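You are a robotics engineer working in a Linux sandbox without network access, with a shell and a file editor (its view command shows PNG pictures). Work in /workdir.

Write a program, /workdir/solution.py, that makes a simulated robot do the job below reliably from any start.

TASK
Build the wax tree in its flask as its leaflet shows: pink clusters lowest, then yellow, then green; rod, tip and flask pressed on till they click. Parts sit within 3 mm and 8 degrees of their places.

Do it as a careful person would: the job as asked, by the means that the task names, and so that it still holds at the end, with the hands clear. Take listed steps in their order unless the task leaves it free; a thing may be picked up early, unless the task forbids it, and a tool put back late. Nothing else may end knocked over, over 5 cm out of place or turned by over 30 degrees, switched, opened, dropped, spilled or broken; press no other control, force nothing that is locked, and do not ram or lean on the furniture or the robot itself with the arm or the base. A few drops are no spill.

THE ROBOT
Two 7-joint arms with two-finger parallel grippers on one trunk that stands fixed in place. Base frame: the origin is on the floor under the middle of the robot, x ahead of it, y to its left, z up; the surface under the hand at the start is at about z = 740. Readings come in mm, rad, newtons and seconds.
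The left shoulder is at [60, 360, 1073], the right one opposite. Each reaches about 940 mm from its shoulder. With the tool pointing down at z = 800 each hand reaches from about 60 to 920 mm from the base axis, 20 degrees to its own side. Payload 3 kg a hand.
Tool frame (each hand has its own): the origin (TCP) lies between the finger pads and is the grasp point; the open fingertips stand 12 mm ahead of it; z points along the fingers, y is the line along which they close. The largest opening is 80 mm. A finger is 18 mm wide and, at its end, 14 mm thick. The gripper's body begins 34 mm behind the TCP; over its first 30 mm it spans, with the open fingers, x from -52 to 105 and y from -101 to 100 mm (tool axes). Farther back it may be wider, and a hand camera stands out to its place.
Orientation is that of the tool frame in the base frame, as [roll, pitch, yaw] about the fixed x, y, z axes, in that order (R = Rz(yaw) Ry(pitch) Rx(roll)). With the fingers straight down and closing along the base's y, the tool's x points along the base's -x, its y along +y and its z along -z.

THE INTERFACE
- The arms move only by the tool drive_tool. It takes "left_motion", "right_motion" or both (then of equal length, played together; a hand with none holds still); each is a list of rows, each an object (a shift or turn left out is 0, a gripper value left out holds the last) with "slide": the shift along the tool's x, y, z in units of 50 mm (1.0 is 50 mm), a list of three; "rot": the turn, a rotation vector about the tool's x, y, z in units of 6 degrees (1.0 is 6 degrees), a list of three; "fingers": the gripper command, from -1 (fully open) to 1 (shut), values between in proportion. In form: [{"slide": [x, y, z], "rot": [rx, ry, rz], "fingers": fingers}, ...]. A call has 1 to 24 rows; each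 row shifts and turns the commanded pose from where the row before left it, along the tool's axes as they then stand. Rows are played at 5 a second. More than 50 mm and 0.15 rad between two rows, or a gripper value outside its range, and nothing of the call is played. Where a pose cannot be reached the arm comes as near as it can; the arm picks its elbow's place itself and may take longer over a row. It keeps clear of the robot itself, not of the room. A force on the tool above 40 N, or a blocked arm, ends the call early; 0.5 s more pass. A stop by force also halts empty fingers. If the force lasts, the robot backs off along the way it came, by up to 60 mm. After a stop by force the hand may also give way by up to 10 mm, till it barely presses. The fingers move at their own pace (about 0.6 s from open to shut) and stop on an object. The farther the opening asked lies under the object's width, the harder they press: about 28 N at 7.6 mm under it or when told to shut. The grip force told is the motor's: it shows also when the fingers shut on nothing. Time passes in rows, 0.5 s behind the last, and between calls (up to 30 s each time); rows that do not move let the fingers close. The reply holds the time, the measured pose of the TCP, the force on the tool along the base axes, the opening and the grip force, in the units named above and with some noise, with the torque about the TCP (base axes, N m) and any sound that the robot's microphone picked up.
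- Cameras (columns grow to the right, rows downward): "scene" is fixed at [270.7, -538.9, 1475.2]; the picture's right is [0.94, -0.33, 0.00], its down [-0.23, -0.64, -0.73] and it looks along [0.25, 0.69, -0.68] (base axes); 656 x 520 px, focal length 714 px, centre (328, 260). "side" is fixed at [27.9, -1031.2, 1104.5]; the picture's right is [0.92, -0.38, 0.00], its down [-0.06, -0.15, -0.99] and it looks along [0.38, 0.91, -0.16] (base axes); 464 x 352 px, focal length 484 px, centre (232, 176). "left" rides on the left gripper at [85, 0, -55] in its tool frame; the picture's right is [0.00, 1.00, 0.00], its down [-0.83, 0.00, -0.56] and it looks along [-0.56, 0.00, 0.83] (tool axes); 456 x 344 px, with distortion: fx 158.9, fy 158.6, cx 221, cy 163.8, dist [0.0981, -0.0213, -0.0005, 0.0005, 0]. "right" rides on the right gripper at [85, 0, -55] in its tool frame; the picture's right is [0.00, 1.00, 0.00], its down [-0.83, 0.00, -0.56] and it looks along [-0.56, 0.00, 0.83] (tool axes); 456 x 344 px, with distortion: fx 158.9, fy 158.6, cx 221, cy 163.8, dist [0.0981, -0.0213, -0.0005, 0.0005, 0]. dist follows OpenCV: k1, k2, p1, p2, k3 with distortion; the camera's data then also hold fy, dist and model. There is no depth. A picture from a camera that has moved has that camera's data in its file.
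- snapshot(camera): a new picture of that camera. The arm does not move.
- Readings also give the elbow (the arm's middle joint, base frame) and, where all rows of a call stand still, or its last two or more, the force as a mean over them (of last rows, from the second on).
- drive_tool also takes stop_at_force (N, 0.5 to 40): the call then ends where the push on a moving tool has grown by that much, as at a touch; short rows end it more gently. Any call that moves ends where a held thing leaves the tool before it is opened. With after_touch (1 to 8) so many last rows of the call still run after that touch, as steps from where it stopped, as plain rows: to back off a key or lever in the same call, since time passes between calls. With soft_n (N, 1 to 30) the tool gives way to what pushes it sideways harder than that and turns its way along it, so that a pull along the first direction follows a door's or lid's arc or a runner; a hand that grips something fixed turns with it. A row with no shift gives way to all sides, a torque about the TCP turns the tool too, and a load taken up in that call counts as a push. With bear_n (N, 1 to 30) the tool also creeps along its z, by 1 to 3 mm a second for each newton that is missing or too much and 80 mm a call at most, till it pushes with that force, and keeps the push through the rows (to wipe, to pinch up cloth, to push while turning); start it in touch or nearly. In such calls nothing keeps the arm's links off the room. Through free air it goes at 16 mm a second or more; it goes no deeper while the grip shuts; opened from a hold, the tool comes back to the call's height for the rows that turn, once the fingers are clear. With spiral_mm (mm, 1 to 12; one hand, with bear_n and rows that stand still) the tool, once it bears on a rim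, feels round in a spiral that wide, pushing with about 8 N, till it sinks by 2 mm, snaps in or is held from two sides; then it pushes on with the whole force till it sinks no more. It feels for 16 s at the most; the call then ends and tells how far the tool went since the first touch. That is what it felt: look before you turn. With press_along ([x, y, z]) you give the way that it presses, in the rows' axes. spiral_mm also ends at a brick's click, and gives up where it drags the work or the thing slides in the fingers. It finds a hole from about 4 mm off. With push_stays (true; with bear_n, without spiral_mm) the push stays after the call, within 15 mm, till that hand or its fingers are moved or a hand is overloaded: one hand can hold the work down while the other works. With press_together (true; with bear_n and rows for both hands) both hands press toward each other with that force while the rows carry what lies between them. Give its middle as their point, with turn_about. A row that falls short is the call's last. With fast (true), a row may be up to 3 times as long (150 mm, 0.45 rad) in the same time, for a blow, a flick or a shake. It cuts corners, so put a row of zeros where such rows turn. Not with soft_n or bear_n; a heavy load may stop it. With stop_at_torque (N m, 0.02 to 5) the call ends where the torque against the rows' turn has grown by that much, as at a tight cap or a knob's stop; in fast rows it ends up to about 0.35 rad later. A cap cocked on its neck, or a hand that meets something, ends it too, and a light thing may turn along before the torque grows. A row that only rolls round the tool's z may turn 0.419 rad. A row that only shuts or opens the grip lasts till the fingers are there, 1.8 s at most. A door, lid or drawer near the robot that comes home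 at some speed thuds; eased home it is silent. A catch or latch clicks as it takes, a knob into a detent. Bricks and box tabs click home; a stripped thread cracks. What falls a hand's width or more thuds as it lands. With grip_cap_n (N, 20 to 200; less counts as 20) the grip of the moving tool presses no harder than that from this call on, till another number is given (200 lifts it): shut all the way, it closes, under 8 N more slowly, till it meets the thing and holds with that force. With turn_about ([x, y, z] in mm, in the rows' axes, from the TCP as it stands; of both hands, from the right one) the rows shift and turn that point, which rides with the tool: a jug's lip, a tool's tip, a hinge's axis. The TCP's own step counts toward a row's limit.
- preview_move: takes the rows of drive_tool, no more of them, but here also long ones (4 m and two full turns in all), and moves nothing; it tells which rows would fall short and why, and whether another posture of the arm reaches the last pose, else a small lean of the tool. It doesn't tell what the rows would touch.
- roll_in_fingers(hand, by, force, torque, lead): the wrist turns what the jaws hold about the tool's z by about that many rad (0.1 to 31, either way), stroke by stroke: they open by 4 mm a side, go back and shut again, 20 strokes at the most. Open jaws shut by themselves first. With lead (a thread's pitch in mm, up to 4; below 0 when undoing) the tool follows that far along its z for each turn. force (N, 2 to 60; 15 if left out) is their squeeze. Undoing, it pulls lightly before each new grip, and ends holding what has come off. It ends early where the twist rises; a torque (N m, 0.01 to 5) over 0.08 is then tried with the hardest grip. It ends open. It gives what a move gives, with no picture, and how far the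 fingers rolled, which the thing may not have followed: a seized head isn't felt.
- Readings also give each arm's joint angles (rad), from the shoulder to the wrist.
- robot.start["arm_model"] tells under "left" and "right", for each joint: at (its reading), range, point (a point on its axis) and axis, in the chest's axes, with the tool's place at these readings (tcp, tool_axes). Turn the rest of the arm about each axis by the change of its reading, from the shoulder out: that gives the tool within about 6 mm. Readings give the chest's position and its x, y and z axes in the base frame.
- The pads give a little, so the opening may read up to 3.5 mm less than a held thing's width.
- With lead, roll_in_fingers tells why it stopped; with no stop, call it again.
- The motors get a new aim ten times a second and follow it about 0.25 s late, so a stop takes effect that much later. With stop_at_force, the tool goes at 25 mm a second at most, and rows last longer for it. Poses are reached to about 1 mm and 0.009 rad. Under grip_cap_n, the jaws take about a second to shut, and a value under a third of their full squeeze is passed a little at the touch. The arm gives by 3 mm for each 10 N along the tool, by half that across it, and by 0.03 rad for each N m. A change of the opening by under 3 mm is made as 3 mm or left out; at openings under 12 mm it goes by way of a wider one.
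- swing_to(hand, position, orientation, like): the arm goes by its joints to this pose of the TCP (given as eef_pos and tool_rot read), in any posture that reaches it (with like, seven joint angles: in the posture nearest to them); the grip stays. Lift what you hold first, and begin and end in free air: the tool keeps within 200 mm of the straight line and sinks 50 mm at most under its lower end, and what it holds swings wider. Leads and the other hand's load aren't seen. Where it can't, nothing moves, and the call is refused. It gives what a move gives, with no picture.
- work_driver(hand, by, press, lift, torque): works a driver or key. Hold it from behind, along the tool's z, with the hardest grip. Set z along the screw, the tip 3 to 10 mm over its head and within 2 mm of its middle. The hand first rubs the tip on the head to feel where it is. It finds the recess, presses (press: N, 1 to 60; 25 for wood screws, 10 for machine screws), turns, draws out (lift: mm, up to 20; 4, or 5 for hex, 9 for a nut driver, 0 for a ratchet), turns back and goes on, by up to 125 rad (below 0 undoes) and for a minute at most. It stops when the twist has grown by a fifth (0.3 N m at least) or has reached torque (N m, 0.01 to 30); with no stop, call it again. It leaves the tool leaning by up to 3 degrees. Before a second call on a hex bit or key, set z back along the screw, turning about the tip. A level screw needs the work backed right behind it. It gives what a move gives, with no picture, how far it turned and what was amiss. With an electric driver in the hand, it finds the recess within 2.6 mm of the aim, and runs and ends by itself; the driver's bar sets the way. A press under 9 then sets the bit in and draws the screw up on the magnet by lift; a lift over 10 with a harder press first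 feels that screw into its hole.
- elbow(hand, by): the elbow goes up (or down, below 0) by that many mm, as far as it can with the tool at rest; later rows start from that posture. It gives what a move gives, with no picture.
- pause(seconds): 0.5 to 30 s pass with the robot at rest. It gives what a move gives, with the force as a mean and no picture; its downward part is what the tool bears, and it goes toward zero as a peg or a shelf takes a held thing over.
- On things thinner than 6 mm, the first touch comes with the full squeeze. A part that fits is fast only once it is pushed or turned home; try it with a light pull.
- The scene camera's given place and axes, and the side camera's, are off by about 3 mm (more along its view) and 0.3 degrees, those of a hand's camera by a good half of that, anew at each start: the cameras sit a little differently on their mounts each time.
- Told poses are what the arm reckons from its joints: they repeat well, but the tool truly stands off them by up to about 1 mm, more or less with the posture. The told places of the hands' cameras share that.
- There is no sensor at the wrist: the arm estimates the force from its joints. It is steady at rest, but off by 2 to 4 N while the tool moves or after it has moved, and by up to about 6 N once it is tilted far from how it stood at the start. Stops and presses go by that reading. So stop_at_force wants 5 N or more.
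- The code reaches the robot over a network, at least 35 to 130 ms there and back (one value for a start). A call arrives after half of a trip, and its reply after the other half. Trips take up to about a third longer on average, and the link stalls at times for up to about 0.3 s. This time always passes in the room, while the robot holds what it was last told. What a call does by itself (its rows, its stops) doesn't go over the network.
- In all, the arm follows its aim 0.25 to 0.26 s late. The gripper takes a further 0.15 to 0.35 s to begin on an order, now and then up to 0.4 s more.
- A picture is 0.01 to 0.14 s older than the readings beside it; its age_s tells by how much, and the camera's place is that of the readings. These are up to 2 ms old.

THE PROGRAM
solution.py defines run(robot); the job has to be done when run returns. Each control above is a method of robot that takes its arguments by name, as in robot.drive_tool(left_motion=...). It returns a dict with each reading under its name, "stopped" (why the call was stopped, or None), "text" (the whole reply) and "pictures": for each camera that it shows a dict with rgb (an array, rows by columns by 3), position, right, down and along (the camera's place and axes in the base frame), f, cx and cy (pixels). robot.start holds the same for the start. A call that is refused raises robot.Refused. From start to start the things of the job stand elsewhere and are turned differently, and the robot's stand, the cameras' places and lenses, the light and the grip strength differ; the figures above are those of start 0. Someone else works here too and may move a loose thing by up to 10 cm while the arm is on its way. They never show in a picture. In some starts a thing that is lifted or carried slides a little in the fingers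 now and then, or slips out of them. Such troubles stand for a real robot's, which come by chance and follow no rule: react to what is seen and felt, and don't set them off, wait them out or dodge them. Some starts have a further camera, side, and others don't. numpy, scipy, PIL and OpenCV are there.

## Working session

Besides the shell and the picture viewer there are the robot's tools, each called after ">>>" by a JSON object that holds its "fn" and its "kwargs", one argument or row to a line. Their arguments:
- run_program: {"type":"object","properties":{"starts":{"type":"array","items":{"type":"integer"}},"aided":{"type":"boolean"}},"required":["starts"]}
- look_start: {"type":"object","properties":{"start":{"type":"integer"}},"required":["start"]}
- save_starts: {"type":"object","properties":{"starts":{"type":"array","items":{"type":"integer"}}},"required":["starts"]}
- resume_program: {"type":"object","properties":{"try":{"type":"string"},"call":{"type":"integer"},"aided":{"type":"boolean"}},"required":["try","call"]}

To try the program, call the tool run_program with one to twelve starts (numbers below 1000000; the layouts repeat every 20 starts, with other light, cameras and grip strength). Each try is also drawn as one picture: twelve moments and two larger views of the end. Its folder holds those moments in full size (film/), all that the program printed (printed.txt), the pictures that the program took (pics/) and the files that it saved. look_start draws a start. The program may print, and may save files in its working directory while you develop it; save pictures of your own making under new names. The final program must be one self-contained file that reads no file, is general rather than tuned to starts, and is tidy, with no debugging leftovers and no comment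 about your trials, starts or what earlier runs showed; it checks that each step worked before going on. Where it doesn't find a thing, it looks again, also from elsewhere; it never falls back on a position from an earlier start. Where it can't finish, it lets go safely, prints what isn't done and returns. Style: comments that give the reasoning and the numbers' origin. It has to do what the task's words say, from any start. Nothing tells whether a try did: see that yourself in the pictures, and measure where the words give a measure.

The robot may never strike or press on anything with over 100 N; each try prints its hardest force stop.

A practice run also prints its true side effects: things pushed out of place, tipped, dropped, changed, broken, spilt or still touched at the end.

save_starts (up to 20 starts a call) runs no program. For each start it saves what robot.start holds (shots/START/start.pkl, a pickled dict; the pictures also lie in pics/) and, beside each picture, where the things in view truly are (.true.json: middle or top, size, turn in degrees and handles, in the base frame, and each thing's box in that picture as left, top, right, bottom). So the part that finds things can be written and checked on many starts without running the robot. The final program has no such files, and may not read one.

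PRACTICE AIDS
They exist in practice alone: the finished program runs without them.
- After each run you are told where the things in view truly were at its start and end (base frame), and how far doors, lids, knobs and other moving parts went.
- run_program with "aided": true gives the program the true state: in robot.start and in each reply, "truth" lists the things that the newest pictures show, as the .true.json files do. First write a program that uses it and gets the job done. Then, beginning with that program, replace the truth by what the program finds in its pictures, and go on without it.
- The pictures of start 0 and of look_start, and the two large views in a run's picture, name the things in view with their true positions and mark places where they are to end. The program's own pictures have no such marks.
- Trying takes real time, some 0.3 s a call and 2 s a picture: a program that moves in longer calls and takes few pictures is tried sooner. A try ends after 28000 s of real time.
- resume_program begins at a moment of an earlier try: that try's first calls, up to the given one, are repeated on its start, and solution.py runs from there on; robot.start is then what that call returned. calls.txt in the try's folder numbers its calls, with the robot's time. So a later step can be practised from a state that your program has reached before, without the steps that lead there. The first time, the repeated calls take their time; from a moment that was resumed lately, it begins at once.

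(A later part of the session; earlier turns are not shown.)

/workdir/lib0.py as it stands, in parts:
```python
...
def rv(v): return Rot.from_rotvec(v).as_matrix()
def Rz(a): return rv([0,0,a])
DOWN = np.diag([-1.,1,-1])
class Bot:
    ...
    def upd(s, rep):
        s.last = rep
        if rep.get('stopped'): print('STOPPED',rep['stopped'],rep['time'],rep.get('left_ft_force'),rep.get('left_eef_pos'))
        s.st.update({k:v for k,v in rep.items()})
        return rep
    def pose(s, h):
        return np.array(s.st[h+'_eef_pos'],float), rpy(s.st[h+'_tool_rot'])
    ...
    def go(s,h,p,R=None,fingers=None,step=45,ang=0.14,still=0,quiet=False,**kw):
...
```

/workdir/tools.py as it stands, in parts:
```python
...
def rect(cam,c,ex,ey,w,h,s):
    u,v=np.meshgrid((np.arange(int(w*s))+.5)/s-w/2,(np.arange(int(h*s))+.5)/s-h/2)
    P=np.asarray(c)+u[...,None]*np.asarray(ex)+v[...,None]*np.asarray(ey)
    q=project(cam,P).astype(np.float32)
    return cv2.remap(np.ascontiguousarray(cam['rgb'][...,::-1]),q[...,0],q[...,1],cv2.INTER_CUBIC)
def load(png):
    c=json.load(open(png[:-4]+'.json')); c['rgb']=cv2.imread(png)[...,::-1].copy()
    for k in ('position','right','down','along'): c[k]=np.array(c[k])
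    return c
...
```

```bash
cd /workdir && cat solution.py | sed -n 1,260p; cat mont.py; head -c 3000 truth_all.txt
```

```text
import numpy as np, cv2, time, pickle, json
from scipy.spatial.transform import Rotation as Rot
def rpy(a): return Rot.from_euler('xyz', a).as_matrix()
def rv(v): return Rot.from_rotvec(v).as_matrix()
def Rz(a): return rv([0,0,a])
DOWN = np.diag([-1.,1,-1])
class Bot:
    def __init__(s, robot):
        s.r = robot; s.last = robot.start; s.st = dict(robot.start)
        s.cmd={h:s.pose(h) for h in ('left','right')}
    def upd(s, rep):
        s.last = rep
        if rep.get('stopped'): print('STOPPED',rep['stopped'],rep['time'],rep.get('left_ft_force'),rep.get('left_eef_pos'))
        s.st.update({k:v for k,v in rep.items()})
        return rep
    def pose(s, h):
        return np.array(s.st[h+'_eef_pos'],float), rpy(s.st[h+'_tool_rot'])
    def rows(s, p0,R0,p1,R1,step=45,ang=0.14,n=None):
        w = Rot.from_matrix(R0.T@R1).as_rotvec()
        n = n or max(1,int(np.ceil(max(np.linalg.norm(p1-p0)/step, np.linalg.norm(w)/ang))))
        out=[];R=R0
        for i in range(n):
            out.append({'slide':list(map(float,R.T@(p1-p0)/n/50)),'rot':list(map(float,w/n/np.radians(6)))})
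            R=R@rv(w/n)
        return out
    def go(s,h,p,R=None,fingers=None,step=45,ang=0.14,still=0,quiet=False,**kw):
        p=np.array(p,float)
        p0,R0=s.cmd[h]; R = R0 if R is None else R
        rows=s.rows(p0,R0,p,R,step,ang)+[{} for _ in range(still)]
        if fingers is not None: rows[0]['fingers']=fingers
        s.cmd[h]=(p,R)
        for i in range(0,len(rows),24):
            rep=s.upd(s.r.drive_tool(**{h+'_motion':rows[i:i+24]},**kw))
            if rep['stopped']: print('STOP',rep['stopped']); s.cmd[h]=s.pose(h); break
        q,Q=s.pose(h)
        if not quiet: print(h,'go',np.round(p,1),'err',np.round(q-p,1),np.round(np.degrees(Rot.from_matrix(Q@R.T).as_rotvec()),2),'F',rep[h+'_ft_force'],'w',rep[h+'_gripper_width'],'t',rep['time'],[l for l in rep['text'].split('\n') if 'heard' in l])
        return rep
    def snap(s,c):
        rep=s.upd(s.r.snapshot(camera=c)); return rep['pictures'][c]
    def truth(s,*names,cam='scene'):
        rep=s.upd(s.r.snapshot(camera=cam))
        for t in rep['truth']:
            if any(n in t['name'] for n in names): print('   T',t['name'],t['centre'],t['yaw'],t['tilt'],t['foot_top_z'])
        return rep['truth']
    def tell(s): print([l for l in s.last['text'].split('\n') if not any(k in l for k in('chest','elbow','joint','right_'))])
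def Ry(a): return rv([0,a,0])
def run(robot):
    b=Bot(robot); L='left'; out=[]; yaw=[0.]
    def shot(tag,h=L):
        c=b.snap(h); out.append((tag,h,c,b.st['truth'],b.pose(h),b.st[h+'_gripper_width']))
    def to(p,y,pitch=0,**k):
        y=np.radians(y); p=np.array(p,float); R=lambda y:Rz(y)@DOWN@Ry(np.radians(pitch))
        if abs(y-yaw[0])>2: b.go(L,(b.cmd[L][0]+p)/2,R((y+yaw[0])/2),quiet=True)
        b.go(L,p,R(y),quiet=True,still=2,**k); yaw[0]=y
        e=np.linalg.norm(b.pose(L)[0]-p)
        if e>2.5: print('off',p,e)
    b.go('right',[300,-480,1150],DOWN,quiet=True)
    b.go(L,[*b.cmd[L][0][:2],1050],quiet=True)
    for y in (400,150,-100): to([440,y,1045],0,20); shot('survey')
    for y in (-100,150,400): to([730,y,1045],-180+10*(y>300),20); shot('survey')
    T={(t['name'],tuple(t['centre'])):t for o in out for t in o[3]}.values()
    cl=[t for t in T if 'cluster' in t['name']]; rod=[t for t in T if 'rod' in t['name']][0]['centre']
    fl=np.array([t for t in T if 'casting' in t['name']][0]['centre'][:2])
    C=np.array([t['centre'][:2] for t in cl]); ok=C[:,0]<rod[0]+20
    c=C[ok][np.argmin(np.linalg.norm(C[ok]-C.mean(0),axis=1))]
    to([*c,1045],-170)
    for y in (-170,-90,-10,60): to([*c,890],y); shot('cal')
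    for nm in ('bead','disc','earr'):
        k=[t for t in cl if nm in t['name'] and np.linalg.norm(np.array(t['centre'][:2])-rod[:2])>130 and t['centre'][0]<rod[0]+10 and np.linalg.norm(np.array(t['centre'][:2])-fl)>170]
        if not k: continue
        c=k[0]['centre'][:2]; y=np.random.uniform(-90,30)
        to([*c,890],y); to([*c,778],y); shot('near'); to([*c,890],y)
    for nm in ('base','tip','sleeve','casting','rod'):
        c=[t for t in T if nm in t['name']][0]['centre'][:2]
        if np.hypot(c[0]-60,c[1]-360)>780: continue
        to([*c,900],0); shot(nm)
    pickle.dump(out,open('data.pkl','wb'))
import cv2,glob,sys,numpy as np
# mont.py run pattern first count [cols] [scale]
run,pat,a,n=sys.argv[1],sys.argv[2],int(sys.argv[3]),int(sys.argv[4])
cols=int(sys.argv[5]) if len(sys.argv)>5 else 3; sc=float(sys.argv[6]) if len(sys.argv)>6 else 1
d=glob.glob(f'runs/{run}*')[0]
import re
f=[x for x in sorted(glob.glob(d+'/pics/*.png')) if re.search(pat,x.split('/')[-1])]
print(len(f)); f=f[a:a+n] if a>=0 else f[a:][:n]
ims=[]
for x in f:
    im=cv2.resize(cv2.imread(x),(int(456*sc),int(344*sc)),interpolation=cv2.INTER_CUBIC if sc>1 else cv2.INTER_AREA); cv2.putText(im,x.split('/')[-1][:-4],(4,14),0,.45,(0,255,255),1); ims.append(im)
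while len(ims)%cols: ims.append(ims[0]*0)
cv2.imwrite('v/a.png',np.vstack([np.hstack(ims[i:i+cols]) for i in range(0,len(ims),cols)]))
== 0 ['scene', 'right', 'left', 'side'] [407.1, 384.4, 1054.4] [623.8, -32.8, 1031.8] [0.1, -0.0, 1073.0] [ 270.7 -538.9 1475.2] 714.3 158.9 (344, 456, 3)
    barrel panel [540.0, -305.0, 786.0] [42.0, 5.0, 80.0] 0.0 0 [746.0, 826.0] 
    bead cluster [367.0, 120.0, 746.0] [46.0, 30.0, 11.0] 156.0 0 [740.0, 751.0] 
    bead cluster [442.0, 384.0, 746.0] [46.0, 30.0, 11.0] 33.0 0 [740.0, 751.0] 
    casting flask [534.0, -126.0, 770.0] [60.0, 60.0, 126.0] 91.0 90 [740.0, 800.0] 
    disc cluster [410.0, 202.0, 746.0] [45.0, 28.0, 11.0] -12.0 0 [740.0, 751.0] 
    disc cluster [552.0, 324.0, 746.0] [45.0, 28.0, 11.0] -86.0 0 [740.0, 751.0] 
    earring cluster [301.0, 51.0, 746.0] [47.0, 29.0, 12.0] 142.0 0 [740.0, 752.0] 
    earring cluster [329.0, 208.0, 746.0] [47.0, 29.0, 12.0] -122.0 0 [740.0, 752.0] 
    earring cluster [400.0, 50.0, 746.0] [47.0, 29.0, 12.0] 108.0 0 [740.0, 752.0] 
    earring cluster [656.0, 357.0, 746.0] [47.0, 29.0, 12.0] 104.0 0 [740.0, 752.0] 
    flask sleeve [638.0, 203.0, 757.0] [65.0, 65.0, 34.0] -121.0 0 [740.0, 774.0] 
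    hatch panel [540.0, -263.0, 786.0] [42.0, 12.0, 80.0] 180.0 2 [746.0, 826.0] 
    sprue base [491.0, 105.0, 748.0] [73.0, 73.0, 16.0] 65.0 0 [740.0, 756.0] 
    sprue rod [555.0, 20.0, 805.0] [17.0, 17.0, 111.0] -90.0 0 [750.0, 861.0] 
    wax tip [594.0, 118.0, 747.0] [17.0, 17.0, 15.0] -49.0 0 [740.0, 755.0] 
    wax tree leaflet [804.0, 186.0, 873.0] [420.0, 193.0, 265.0] -91.0 0 [740.0, 1005.0] 
== 1 ['scene', 'right', 'left', 'side'] [549.8, 376.8, 1010.3] [654.0, -192.9, 1020.6] [0.0, 0.2, 1073.0] [1001.8 -499.5 1350.3] 574.2 158.9 (344, 456, 3)
    barrel panel [740.0, -343.0, 786.0] [42.0, 5.0, 80.0] 0.0 0 [746.0, 826.0] 
    barrel panel [740.0, -305.0, 786.0] [42.0, 5.0, 80.0] 0.0 0 [746.0, 826.0] 
    bead cluster [650.0, 152.0, 746.0] [46.0, 30.0, 11.0] 2.0 0 [740.0, 751.0] 
    bead cluster [745.0, 124.0, 746.0] [46.0, 30.0, 11.0] -64.0 0 [740.0, 751.0] 
    casting flask [795.0, -117.0, 770.0] [60.0, 60.0, 126.0] -92.0 90 [740.0, 800.0] 
    disc cluster [592.0, 388.0, 746.0] [45.0, 28.0, 11.0] 114.0 0 [740.0, 751.0] 
    disc cluster [851.0, 326.0, 746.0] [45.0, 28.0, 11.0] -56.0 0 [740.0, 751.0] 
    earring cluster [559.0, 239.0, 746.0] [47.0, 29.0, 12.0] 94.0 0 [740.0, 752.0] 
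    earring cluster [566.0, 128.0, 746.0] [47.0, 29.0, 12.0] 56.0 0 [740.0, 752.0] 
    earring cluster [583.0, 7.0, 746.0] [47.0, 29.0, 12.0] 119.0 0 [740.0, 752.0] 
    earring cluster [622.0, 307.0, 746.0] [47.0, 29.0, 12.0] 101.0 0 [740.0, 752.0] 
    flask sleeve [626.0, -125.0, 757.0] [65.0, 65.0, 34.0] 75.0 0 [740.0, 774.0] 
    hatch panel [740.0, -263.0, 786.0] [42.0, 12.0, 80.0] 180.0 2 [746.0, 826.0] 
    sprue base [734.0, 231.0, 748.0] [73.0, 73.0, 16.0] 81.0 0 [740.0, 756.0] 
    sprue rod [755.0, 20.0, 805.0] [17.0, 17.0, 111.0] -90.0 0 [750.0, 861.0] 
    wax tip [630.0, 94.0, 747.0] [17.0, 17.0, 15.0] 17.0 0 [740.0, 755.0] 
== 2 ['scene', 'right', 'left', 'side'] [594.3, 312.3, 1037.5] [
```

```bash
cd /workdir && ls runs/022_start100 runs/022_start100/film; grep -h -i "stop\|off" runs/022_start*/printed.txt | cut -c1-200; cat runs/022_start100/calls.txt | head -30
```

```text
runs/022_start100:
calls.txt
data.pkl
film
film.png
pics
printed.txt
solution.py

runs/022_start100/film:
00_0s.png
01_5s.png
02_13s.png
03_19s.png
04_24s.png
05_32s.png
06_37s.png
07_43s.png
08_49s.png
09_55s.png
10_61s.png
11_66s.png
STOPPED stopped in row 7 (left hand): the arm was blocked (forearm on something outside); the commanded pose is now the measured one 21.4 [0.6, 0.5, 0.1] [730.3, 380.5, 1045.0]
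STOP stopped in row 7 (left hand): the arm was blocked (forearm on something outside); the commanded pose is now the measured one
off [ 730.  400. 1045.] 19.50230755577401
STOPPED stopped in row 7 (left hand): the arm was blocked (forearm on something outside); the commanded pose is now the measured one 23.2 [2.3, 1.9, -1.9] [730.2, 380.3, 1045.4]
STOP stopped in row 7 (left hand): the arm was blocked (forearm on something outside); the commanded pose is now the measured one
off [ 730.  400. 1045.] 19.705075488310104
STOPPED stopped in row 8 (left hand): the arm was blocked (forearm on something outside); the commanded pose is now the measured one 21.4 [3.8, -2.2, -2.9] [730.7, 393.0, 1045.8]
STOP stopped in row 8 (left hand): the arm was blocked (forearm on something outside); the commanded pose is now the measured one
off [ 730.  400. 1045.] 7.080254232723568
STOPPED stopped in row 6 (left hand): the arm was blocked; the commanded pose is now the measured one 21.2 [-2.0, 1.7, -1.5] [730.9, 325.4, 1044.1]
STOP stopped in row 6 (left hand): the arm was blocked; the commanded pose is now the measured one
off [ 730.  400. 1045.] 74.6108571187867
1 2.8 s drive_tool
2 3.6 s drive_tool
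3 5.2 s drive_tool
4 5.2 s snapshot
5 7.4 s drive_tool
6 7.5 s snapshot
7 9.7 s drive_tool
8 9.8 s snapshot
9 12.9 s drive_tool
10 16.3 s drive_tool
11 16.4 s snapshot
12 18.6 s drive_tool
13 18.6 s snapshot
14 21.4 s drive_tool
15 21.5 s snapshot
16 24.3 s drive_tool
17 26.1 s drive_tool
18 26.1 s snapshot
19 29.1 s drive_tool
20 29.2 s snapshot
21 32.2 s drive_tool
22 32.3 s snapshot
23 35.1 s drive_tool
24 35.2 s snapshot
25 37.4 s drive_tool
26 39.9 s drive_tool
27 41.5 s drive_tool
28 41.6 s snapshot
29 43.2 s drive_tool
30 46.0 s drive_tool
```

View /workdir/v/layouts.png

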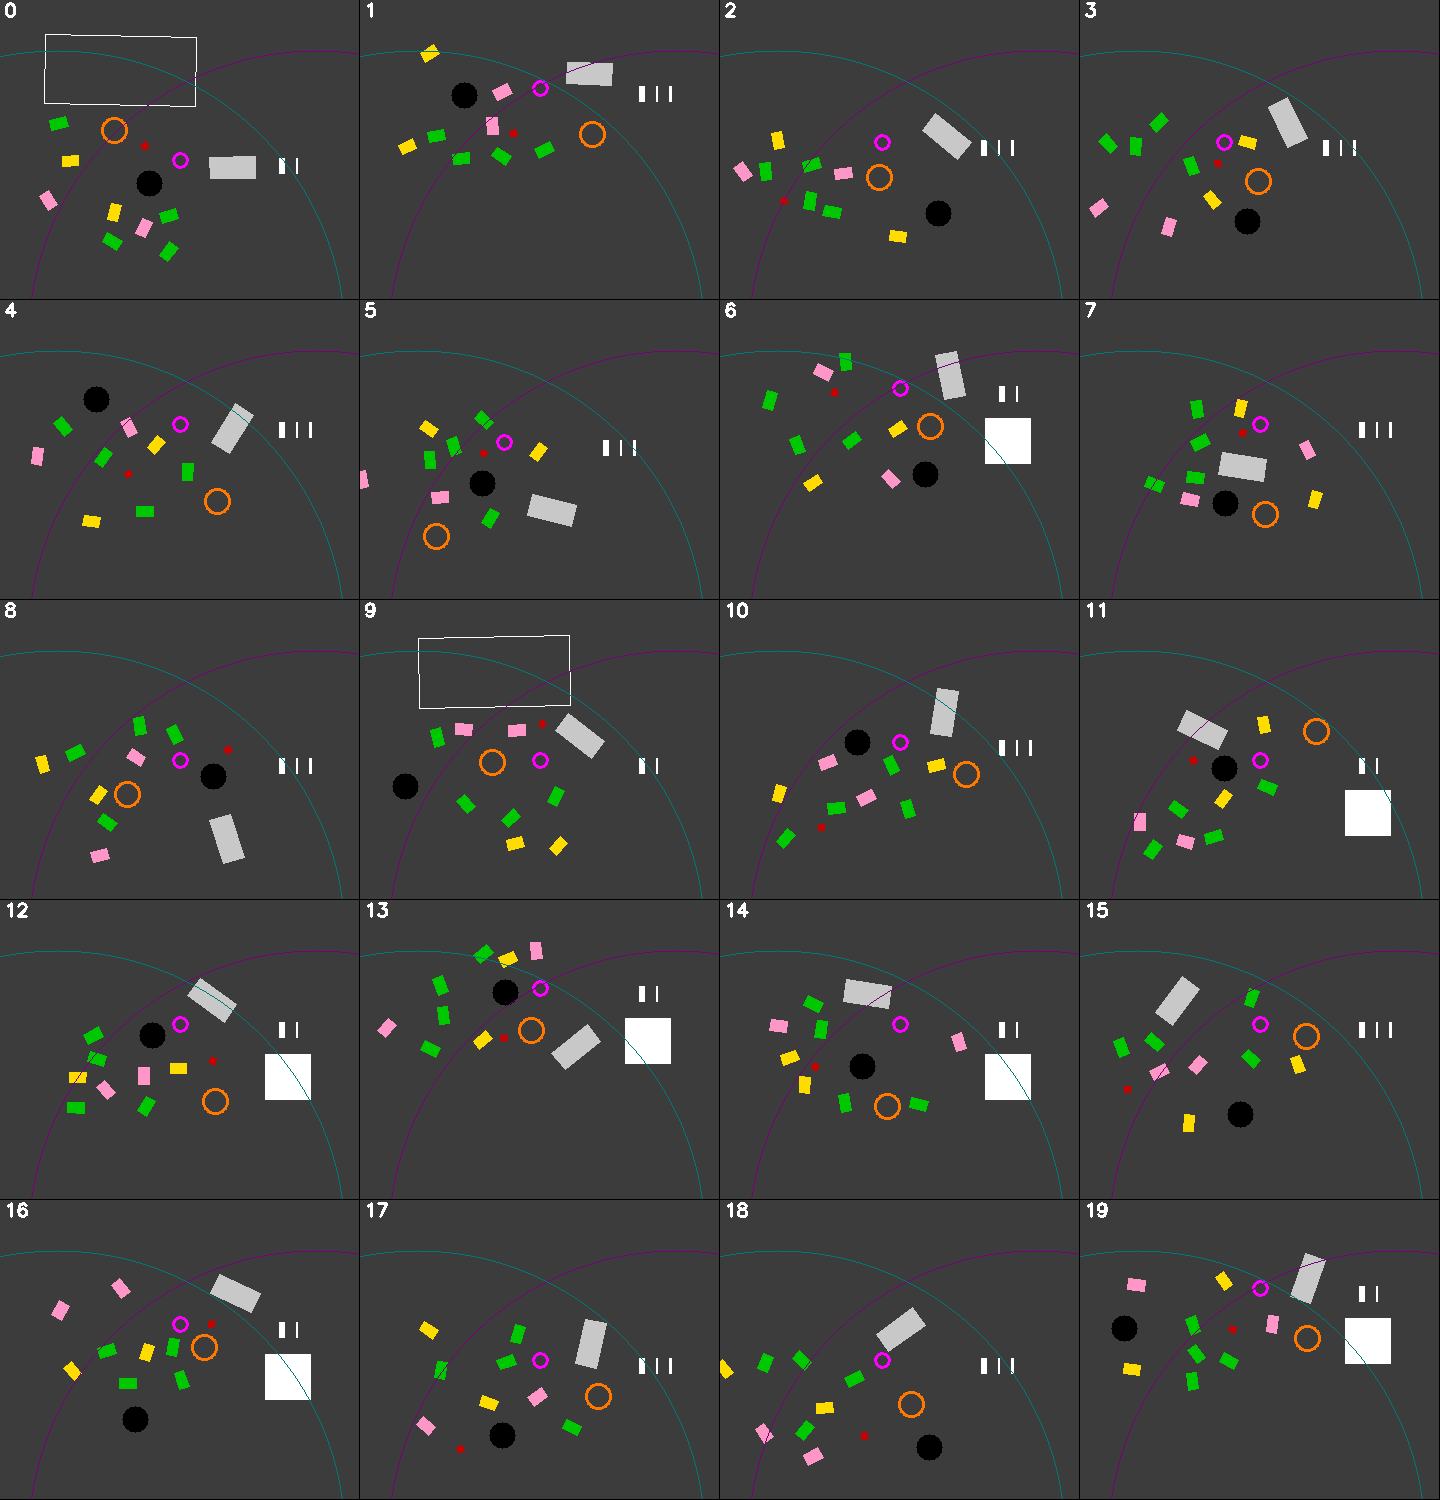

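View /workdir/runs/022_start100/film.png

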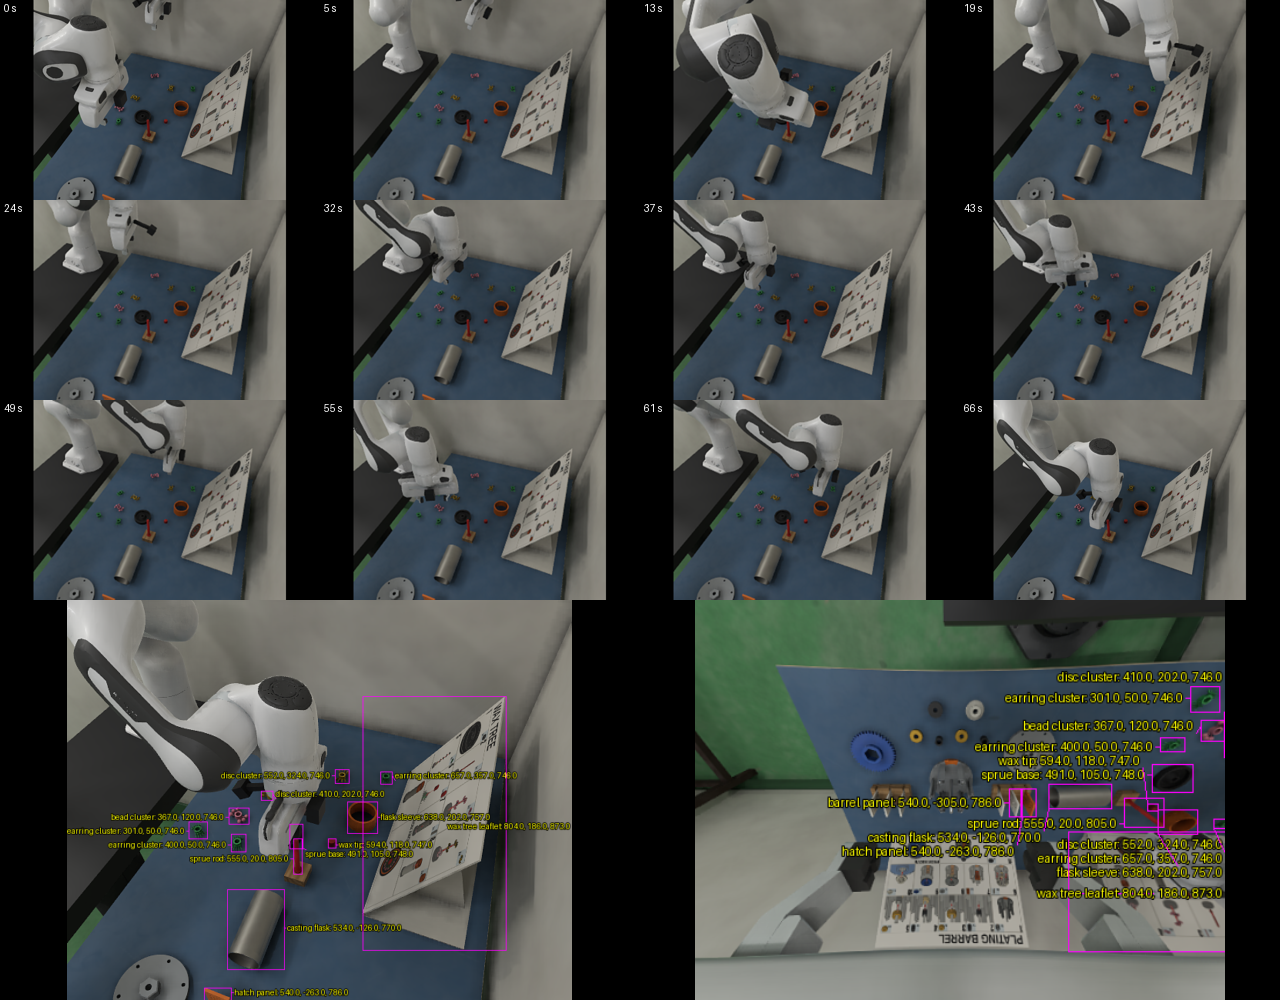

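```bash
cd /workdir && python3 -c "
import pickle,numpy as np
s=pickle.load(open('shots/0/start.pkl','rb'))
print(s.keys())
import pprint; pprint.pprint(s['arm_model']['left'],width=200)
"
```

```text
dict_keys(['stopped', 'text', 'time', 'left_eef_pos', 'left_tool_rot', 'left_ft_force', 'left_torque', 'left_gripper_width', 'left_grip_force', 'left_joint angles', 'left_elbow', 'right_eef_pos', 'right_tool_rot', 'right_ft_force', 'right_torque', 'right_gripper_width', 'right_grip_force', 'right_joint angles', 'right_elbow', 'chest position', 'chest axes', 'pictures', 'arm_model'])
{'at': [-0.07802, -0.61558, 0.0075, 2.70107, 0.00541, 1.05558, -0.07348],
 'axis': [[0.0, 0.0, -1.0], [-0.0779, 0.997, 0.0], [0.5756, 0.045, -0.8165], [-0.0718, 0.9974, 0.0043], [-0.868, -0.0646, 0.4924], [-0.0744, 0.9972, -0.0003], [-0.0004, 0.0003, 1.0]],
 'point': [[60.0, 360.0, 0.0], [60.0, 360.0, 0.0], [-121.9, 345.8, 258.0], [-54.7, 350.4, 305.6], [319.1, 377.8, 188.4], [319.1, 377.8, 188.4], [406.9, 384.4, 81.4]],
 'range': [[-2.86234, 2.86234], [-1.72788, 1.72788], [-2.86234, 2.86234], [0.10472, 3.03687], [-2.86234, 2.86234], [-0.57596, 3.12414], [-3.64774, 2.07694]],
 'slides': [False, False, False, False, False, False, False],
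 'tcp': [407.0, 384.3, -18.6],
 'tool_axes': [[-1.0, -0.001, -0.0004], [-0.001, 1.0, -0.0003], [0.0004, -0.0003, -1.0]]}
```

```bash
cd /workdir && cp solution.py exp022.py && cat lib0.py > solution.py && cat >> solution.py <<'E'
def run(robot):
    b=Bot(robot)
    def pr(t): print(t,b.st['left_eef_pos'],np.round(b.st['left_joint angles'],2),b.st['left_elbow'],b.st['time'])
    pr('start')
    b.upd(robot.elbow(hand='left',by=300)); pr('elbow'); print(b.last['text'][:300])
    b.cmd['left']=b.pose('left')
    Ry=lambda a:rv([0,a,0])
    def to(p,y,pitch=0):
        b.go('left',p,Rz(np.radians(y))@DOWN@Ry(np.radians(pitch)),quiet=True); pr((p,y,pitch))
    to([600,300,1000],-100); to([500,300,1000],0); to([500,300,1000],90); to([500,300,1000],0);to([500,300,1000],-90);to([500,300,1000],-180);to([500,300,1000],-90);to([500,300,1000],0)
    to([500,-100,1000],0); to([700,-100,1000],0);to([700,-100,1000],-90); to([700,-100,1000],-180);to([700,150,1000],-180);to([700,150,1000],-90);to([500,150,1000],0);
    to([400,500,900],0); to([400,500,900],90); to([400,500,900],0); to([400,500,900],-90); to([400,500,900],-160)
E
python3 - <<'E'
import pickle,numpy as np,cv2
from tools import *
ims=[]
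for n in range(20):
    s=pickle.load(open(f'/workdir/shots/{n}/start.pkl','rb'))
    c=s['pictures']['scene']
    im=rect(c,[600,150,740],[0,-1,0],[-1,0,0],1400,1000,0.25)
    for y in range(400,851,100):
        u=int((150-y+700)*.25); cv2.line(im,(u,0),(u,8),(0,255,255)); cv2.putText(im,str(y//100),(u,18),0,.35,(0,255,255))
    cv2.putText(im,str(n),(320,240),0,.5,(0,255,255))
    ims.append(im)
cv2.imwrite('v/a.png',np.vstack([np.hstack(ims[i:i+4]) for i in range(0,20,4)]))
E
```

```text
(no output)
```

>>> {"fn": "resume_program", "kwargs": {
  "try": "022_start100",
  "call": 14
}}

```text
start 100: the program ran to its end; ended at 71 s after 21 calls; force stops 5, the hardest at 272 N; side effects: none; picture: runs/023_start100/film.png
truly, at the start (base frame, mm): sprue base middle [491.0, 105.0, 748.0], turned 65.0 degrees; bead cluster middle [367.0, 120.0, 746.0], turned 156.0 degrees; bead cluster middle [442.0, 384.0, 746.0], turned 33.0 degrees; disc cluster middle [552.0, 324.0, 746.0], turned -86.0 degrees; disc cluster middle [410.0, 202.0, 746.0], turned -12.0 degrees; earring cluster middle [400.0, 50.0, 746.0], turned 108.0 degrees; earring cluster middle [329.0, 207.0, 746.0], turned -122.0 degrees; earring cluster middle [657.0, 357.0, 746.0], turned 104.0 degrees; earring cluster middle [301.0, 50.0, 746.0], turned 142.0 degrees; flask sleeve middle [638.0, 202.0, 757.0], turned -121.0 degrees; sprue rod middle [555.0, 20.0, 805.0], turned -90.0 degrees; wax tip middle [594.0, 118.0, 747.0], turned -49.0 degrees; casting flask middle [534.0, -126.0, 770.0], turned 91.0 degrees; hatch panel middle [540.0, -263.0, 786.0], turned 180.0 degrees; barrel panel middle [540.0, -305.0, 786.0], turned 0.0 degrees; end plate middle [408.0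, -280.0, 753.0], turned -90.0 degrees
truly, at the end (base frame, mm): sprue base middle [491.0, 105.0, 748.0], turned 65.0 degrees; bead cluster middle [367.0, 120.0, 746.0], turned 156.0 degrees; bead cluster middle [442.0, 384.0, 746.0], turned 33.0 degrees; disc cluster middle [552.0, 324.0, 746.0], turned -86.0 degrees; disc cluster middle [410.0, 202.0, 746.0], turned -12.0 degrees; earring cluster middle [400.0, 50.0, 746.0], turned 108.0 degrees; earring cluster middle [329.0, 207.0, 746.0], turned -122.0 degrees; earring cluster middle [657.0, 357.0, 746.0], turned 104.0 degrees; earring cluster middle [301.0, 50.0, 746.0], turned 142.0 degrees; flask sleeve middle [638.0, 202.0, 757.0], turned -121.0 degrees; sprue rod middle [555.0, 20.0, 805.0], turned -90.0 degrees; wax tip middle [594.0, 118.0, 747.0], turned -49.0 degrees; casting flask middle [534.0, -126.0, 770.0], turned 91.0 degrees; bearing bush middle [308.0, -425.0, 748.0], turned -90.0 degrees; contact ring middle [365.0, -454.0, 746.0], turned -90.0 degrees; shaft spacer middle [375.0, -398.0, 751.0], turned -90.0 degrees
.1, 1394.1] 64.8
STOPPED stopped in row 9 (left hand): the force on the tool passed its limit at 272 N (the readings are from after the stop); the commanded pose is now the measured one 67.1 [1.0, -0.4, -0.5] [414.4, 449.5, 914.7]
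STOP stopped in row 9 (left hand): the force on the tool passed its limit at 272 N (the readings are from after the stop); the commanded pose is now the measured one
([400, 500, 900], 0, 0) [414.4, 449.5, 914.7] [-0.41 -0.26  0.18  2.82  0.08  0.57 -0.3 ] [62.9, 345.9, 1399.1] 67.1
STOPPED stopped in row 3 (left hand): the force on the tool passed its limit at 40 N (the readings are from after the stop); the commanded pose is now the measured one 68.3 [1.7, -4.0, -0.7] [416.9, 449.4, 913.6]
STOP stopped in row 3 (left hand): the force on the tool passed its limit at 40 N (the readings are from after the stop); the commanded pose is now the measured one
([400, 500, 900], 90, 0) [416.9, 449.4, 913.6] [-0.44 -0.25  0.21  2.81  0.05  0.58 -0.12] [68.2, 345.1, 1399.2] 68.3
STOPPED stopped in row 2 (left hand): the force on the tool passed its limit at 62 N (the readings are from after the stop); the commanded pose is now the measured one 69.2 [-2.2, -6.4, 0.7] [413.4, 450.6, 911.7]
STOP stopped in row 2 (left hand): the force on the tool passed its limit at 62 N (the readings are from after the stop); the commanded pose is now the measured one
([400, 500, 900], 0, 0) [413.4, 450.6, 911.7] [-0.44 -0.25  0.22  2.83  0.02  0.56 -0.13] [67.1, 343.1, 1398.9] 69.2
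STOPPED stopped in row 4 (left hand): the force on the tool passed its limit at 42 N (the readings are from after the stop); the commanded pose is now the measured one 70.4 [-2.8, -2.0, 0.4] [407.1, 452.8, 910.0]
STOP stopped in row 4 (left hand): the force on the tool passed its limit at 42 N (the readings are from after the stop); the commanded pose is now the measured one
([400, 500, 900], -90, 0) [407.1, 452.8, 910.0] [-0.43 -0.27  0.2   2.86 -0.04  0.53 -0.28] [60.9, 341.9, 1398.9] 70.4
STOPPED stopped in row 2 (left hand): the force on the tool passed its limit at 40 N (the readings are from after the stop); the commanded pose is now the measured one 71.4 [-0.7, 2.0, -0.9] [406.6, 452.7, 910.0]
STOP stopped in row 2 (left hand): the force on the tool passed its limit at 40 N (the readings are from after the stop); the commanded pose is now the measured one
([400, 500, 900], -160, 0) [406.6, 452.7, 910.0] [-0.42 -0.27  0.2   2.86 -0.05  0.52 -0.33] [60.0, 341.9, 1399.0] 71.4
```

View /workdir/v/a.png

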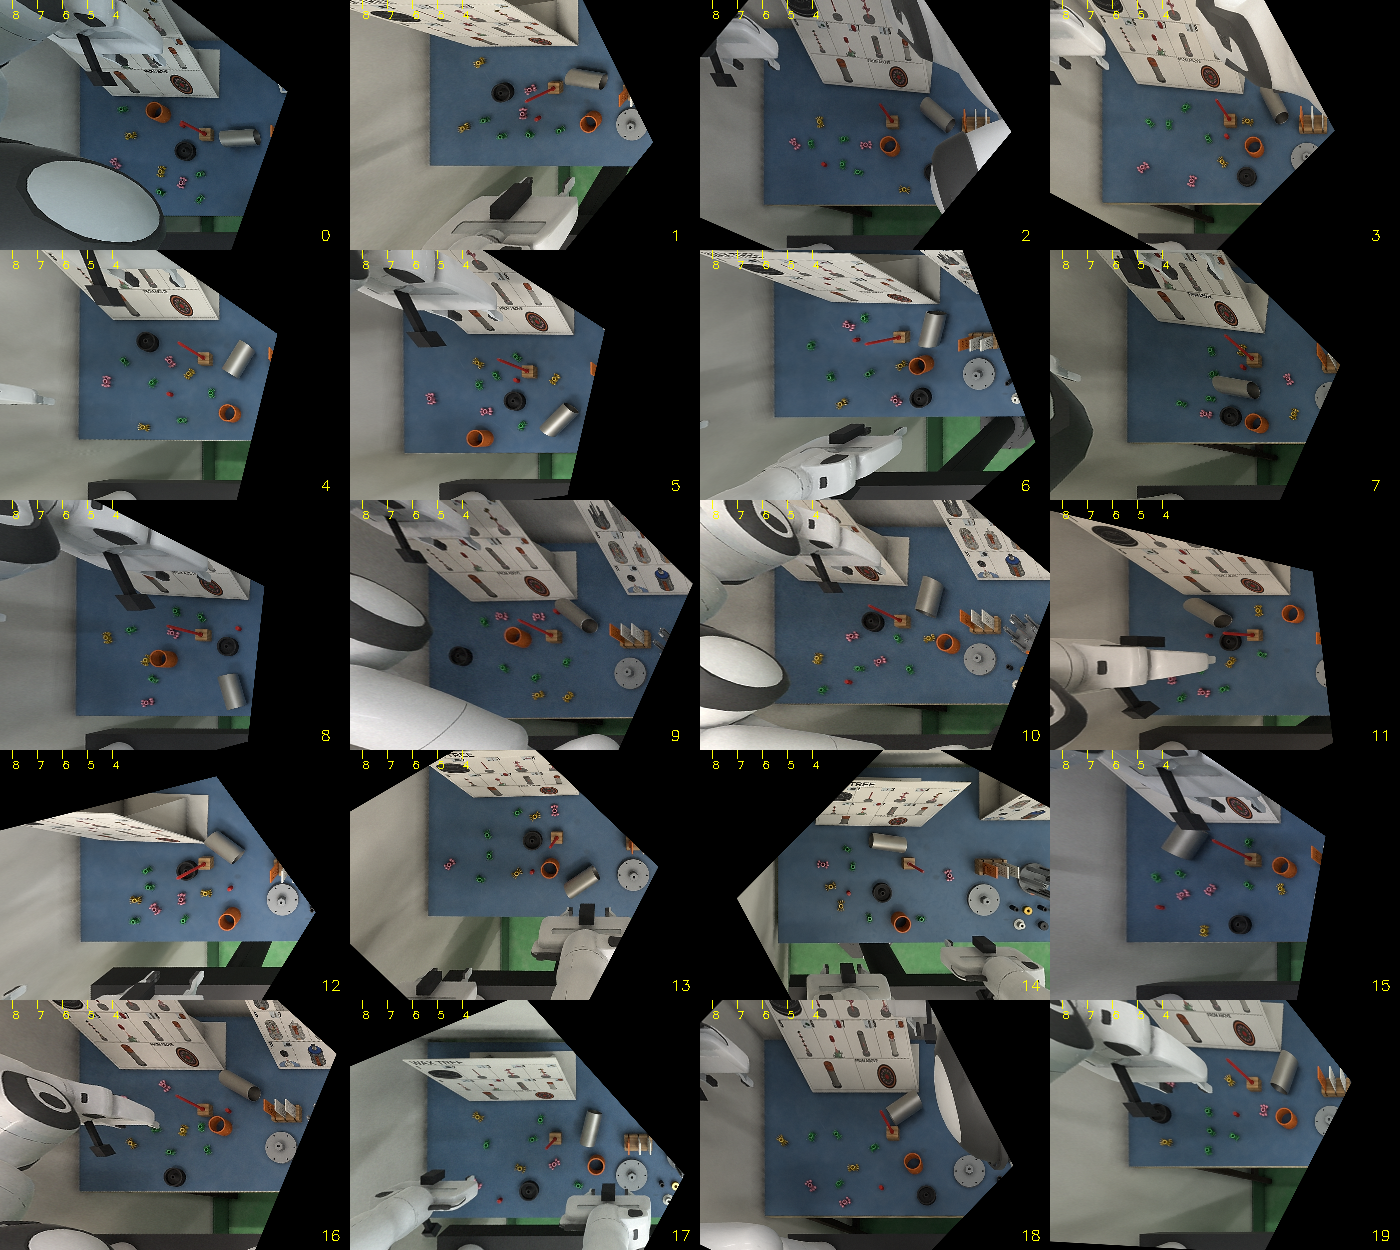

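```bash
cd /workdir && cut -c1-220 runs/023_start100/printed.txt | head -34; python3 - <<'E'
import pickle,numpy as np
L=pickle.load(open('/workdir/layouts.pkl','rb'))
for n,T in (L.items() if isinstance(L,dict) else enumerate(L)):
    rod=[t for t in T if 'rod' in t['name']][0]['centre']
    parts=[t for t in T if any(k in t['name'] for k in ('cluster','base','tip','flask'))]
    m=max(parts,key=lambda t:t['centre'][1]); mx=max(parts,key=lambda t:t['centre'][0]); mn=min(parts,key=lambda t:t['centre'][0])
    print(n,rod[:2],'maxy',m['name'],m['centre'][1]-rod[1],'maxx',mx['name'],mx['centre'][0]-rod[0],'minx',mn['centre'][0]-rod[0])
E
```

```text
start [730.5, 380.7, 1045.1] [-0.68  0.31  0.7   1.92 -0.39  0.66 -2.76] [215.0, 417.2, 1355.0] 21.4
elbow [730.1, 379.7, 1045.7] [-0.23  0.24  0.22  1.94 -0.16  0.62 -2.9 ] [213.9, 377.8, 1359.9] 22.9
time: 22.9
left_eef_pos: [730.1, 379.7, 1045.7]
left_tool_rot: [3.138, -0.351, 0.155]
left_ft_force: [0.4, 1.5, -1.4]
left_torque: [-0.23, 0.09, -0.1]
left_gripper_width: 80.0
left_grip_force: 0.1
left_joint angles: [-0.229, 0.243, 0.215, 1.936, -0.157, 0.623, -2.904]
left_elbow: [213.9, 377.8, 1359
([600, 300, 1000], -100, 0) [600.1, 300.8, 999.4] [-0.07  0.07  0.18  2.18 -0.02  0.89 -1.61] [164.0, 352.0, 1383.1] 25.4
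([500, 300, 1000], 0, 0) [499.8, 301.2, 998.9] [-0.1  -0.22  0.23  2.51  0.07  0.85  0.09] [72.0, 342.0, 1399.1] 28.6
([500, 300, 1000], 90, 0) [500.0, 300.6, 999.4] [-0.26 -0.23  0.39  2.51  0.11  0.85  1.62] [70.0, 330.0, 1398.1] 31.6
([500, 300, 1000], 0, 0) [500.4, 300.7, 999.4] [-0.08 -0.22  0.21  2.51  0.06  0.84  0.09] [72.1, 344.0, 1399.0] 34.6
([500, 300, 1000], -90, 0) [500.4, 300.4, 999.3] [ 0.09 -0.21  0.04  2.51  0.01  0.85 -1.45] [73.9, 355.0, 1399.0] 37.6
([500, 300, 1000], -180, 0) [500.1, 300.4, 999.0] [ 0.26 -0.22 -0.12  2.51 -0.04  0.84 -2.98] [75.3, 366.9, 1398.9] 40.6
([500, 300, 1000], -90, 0) [500.4, 300.4, 999.1] [ 0.11 -0.21  0.03  2.5   0.01  0.85 -1.44] [74.0, 355.9, 1399.1] 43.5
([500, 300, 1000], 0, 0) [500.1, 301.0, 999.2] [-0.1  -0.22  0.23  2.51  0.06  0.85  0.09] [72.1, 342.0, 1399.1] 46.5
([500, -100, 1000], 0, 0) [500.7, -99.6, 998.5] [ 0.33  0.38  0.53  1.8  -0.23  1.03  0.95] [221.0, 260.2, 1339.1] 48.9
([700, -100, 1000], 0, 0) [700.7, -98.6, 998.5] [ 0.47  1.02  0.38  0.71 -0.32  1.46  0.71] [321.9, 194.1, 1173.9] 50.6
([700, -100, 1000], -90, 0) [700.7, -98.6, 998.6] [ 0.41  1.04  0.52  0.71 -0.45  1.47 -0.82] [326.1, 199.0, 1171.9] 53.6
([700, -100, 1000], -180, 0) [700.4, -98.4, 998.8] [ 0.33  1.08  0.74  0.72 -0.64  1.5  -2.34] [332.1, 207.0, 1169.1] 56.8
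([700, 150, 1000], -180, 0) [700.2, 151.5, 999.1] [-0.39  0.63  0.89  1.62 -0.52  1.15 -2.52] [295.1, 389.0, 1298.1] 58.6
([700, 150, 1000], -90, 0) [700.9, 151.5, 999.6] [-0.18  0.52  0.61  1.62 -0.33  1.1  -1.06] [282.0, 354.0, 1313.0] 61.6
([500, 150, 1000], 0, 0) [501.3, 151.1, 999.2] [-0.13 -0.1   0.56  2.37  0.07  0.86  0.39] [103.0, 321.1, 1394.1] 64.8
STOPPED stopped in row 9 (left hand): the force on the tool passed its limit at 272 N (the readings are from after the stop); the commanded pose is now the measured one 67.1 [1.0, -0.4, -0.5] [414.4, 449.5, 914.7]
STOP stopped in row 9 (left hand): the force on the tool passed its limit at 272 N (the readings are from after the stop); the commanded pose is now the measured one
([400, 500, 900], 0, 0) [414.4, 449.5, 914.7] [-0.41 -0.26  0.18  2.82  0.08  0.57 -0.3 ] [62.9, 345.9, 1399.1] 67.1
STOPPED stopped in row 3 (left hand): the force on the tool passed its limit at 40 N (the readings are from after the stop); the commanded pose is now the measured one 68.3 [1.7, -4.0, -0.7] [416.9, 449.4, 913.6]
STOP stopped in row 3 (left hand): the force on the tool passed its limit at 40 N (the readings are from after the stop); the commanded pose is now the measured one
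([400, 500, 900], 90, 0) [416.9, 449.4, 913.6] [-0.44 -0.25  0.21  2.81  0.05  0.58 -0.12] [68.2, 345.1, 1399.2] 68.3
STOPPED stopped in row 2 (left hand): the force on the tool passed its limit at 62 N (the readings are from after the stop); the commanded pose is now the measured one 69.2 [-2.2, -6.4, 0.7] [413.4, 450.6, 911.7]
STOP stopped in row 2 (left hand): the force on the tool passed its limit at 62 N (the readings are from after the stop); the commanded pose is now the measured one
0 [555.0, 20.0] maxy bead cluster 364.0 maxx earring cluster 101.0 minx -254.0
1 [755.0, 20.0] maxy disc cluster 368.0 maxx disc cluster 96.0 minx -196.0
2 [605.0, 70.0] maxy bead cluster 386.0 maxx casting flask 16.0 minx -262.0
3 [605.0, 120.0] maxy bead cluster 347.0 maxx earring cluster 55.0 minx -236.0
4 [655.0, 20.0] maxy bead cluster 396.0 maxx sprue base 68.0 minx -270.0
5 [605.0, 120.0] maxy bead cluster 396.0 maxx earring cluster 61.0 minx -261.0
6 [755.0, 20.0] maxy earring cluster 361.0 maxx earring cluster 73.0 minx -263.0
7 [655.0, 20.0] maxy earring cluster 293.0 maxx disc cluster 44.0 minx -252.0
8 [555.0, 20.0] maxy disc cluster 381.0 maxx earring cluster 95.0 minx -265.0
9 [555.0, 20.0] maxy sprue base 374.0 maxx wax tip 101.0 minx -238.0
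10 [605.0, 20.0] maxy disc cluster 336.0 maxx casting flask 83.0 minx -267.0
11 [555.0, 20.0] maxy bead cluster 334.0 maxx disc cluster 98.0 minx -249.0
12 [655.0, 20.0] maxy earring cluster 289.0 maxx casting flask 67.0 minx -232.0
13 [755.0, 20.0] maxy bead cluster 425.0 maxx bead cluster 104.0 minx -169.0
14 [655.0, 20.0] maxy bead cluster 337.0 maxx casting flask 84.0 minx -228.0
15 [655.0, 20.0] maxy earring cluster 385.0 maxx earring cluster 72.0 minx -275.0
16 [655.0, 20.0] maxy bead cluster 332.0 maxx bead cluster 99.0 minx -265.0
17 [555.0, 20.0] maxy bead cluster 316.0 maxx disc cluster 83.0 minx -247.0
18 [555.0, 70.0] maxy disc cluster 439.0 maxx casting flask 85.0 minx -268.0
19 [755.0, 20.0] maxy sprue base 377.0 maxx casting flask 27.0 minx -258.0
```

```bash
cd /workdir
python3 mont.py 022_start105 'left' 1 12 3
```

```text
18
```

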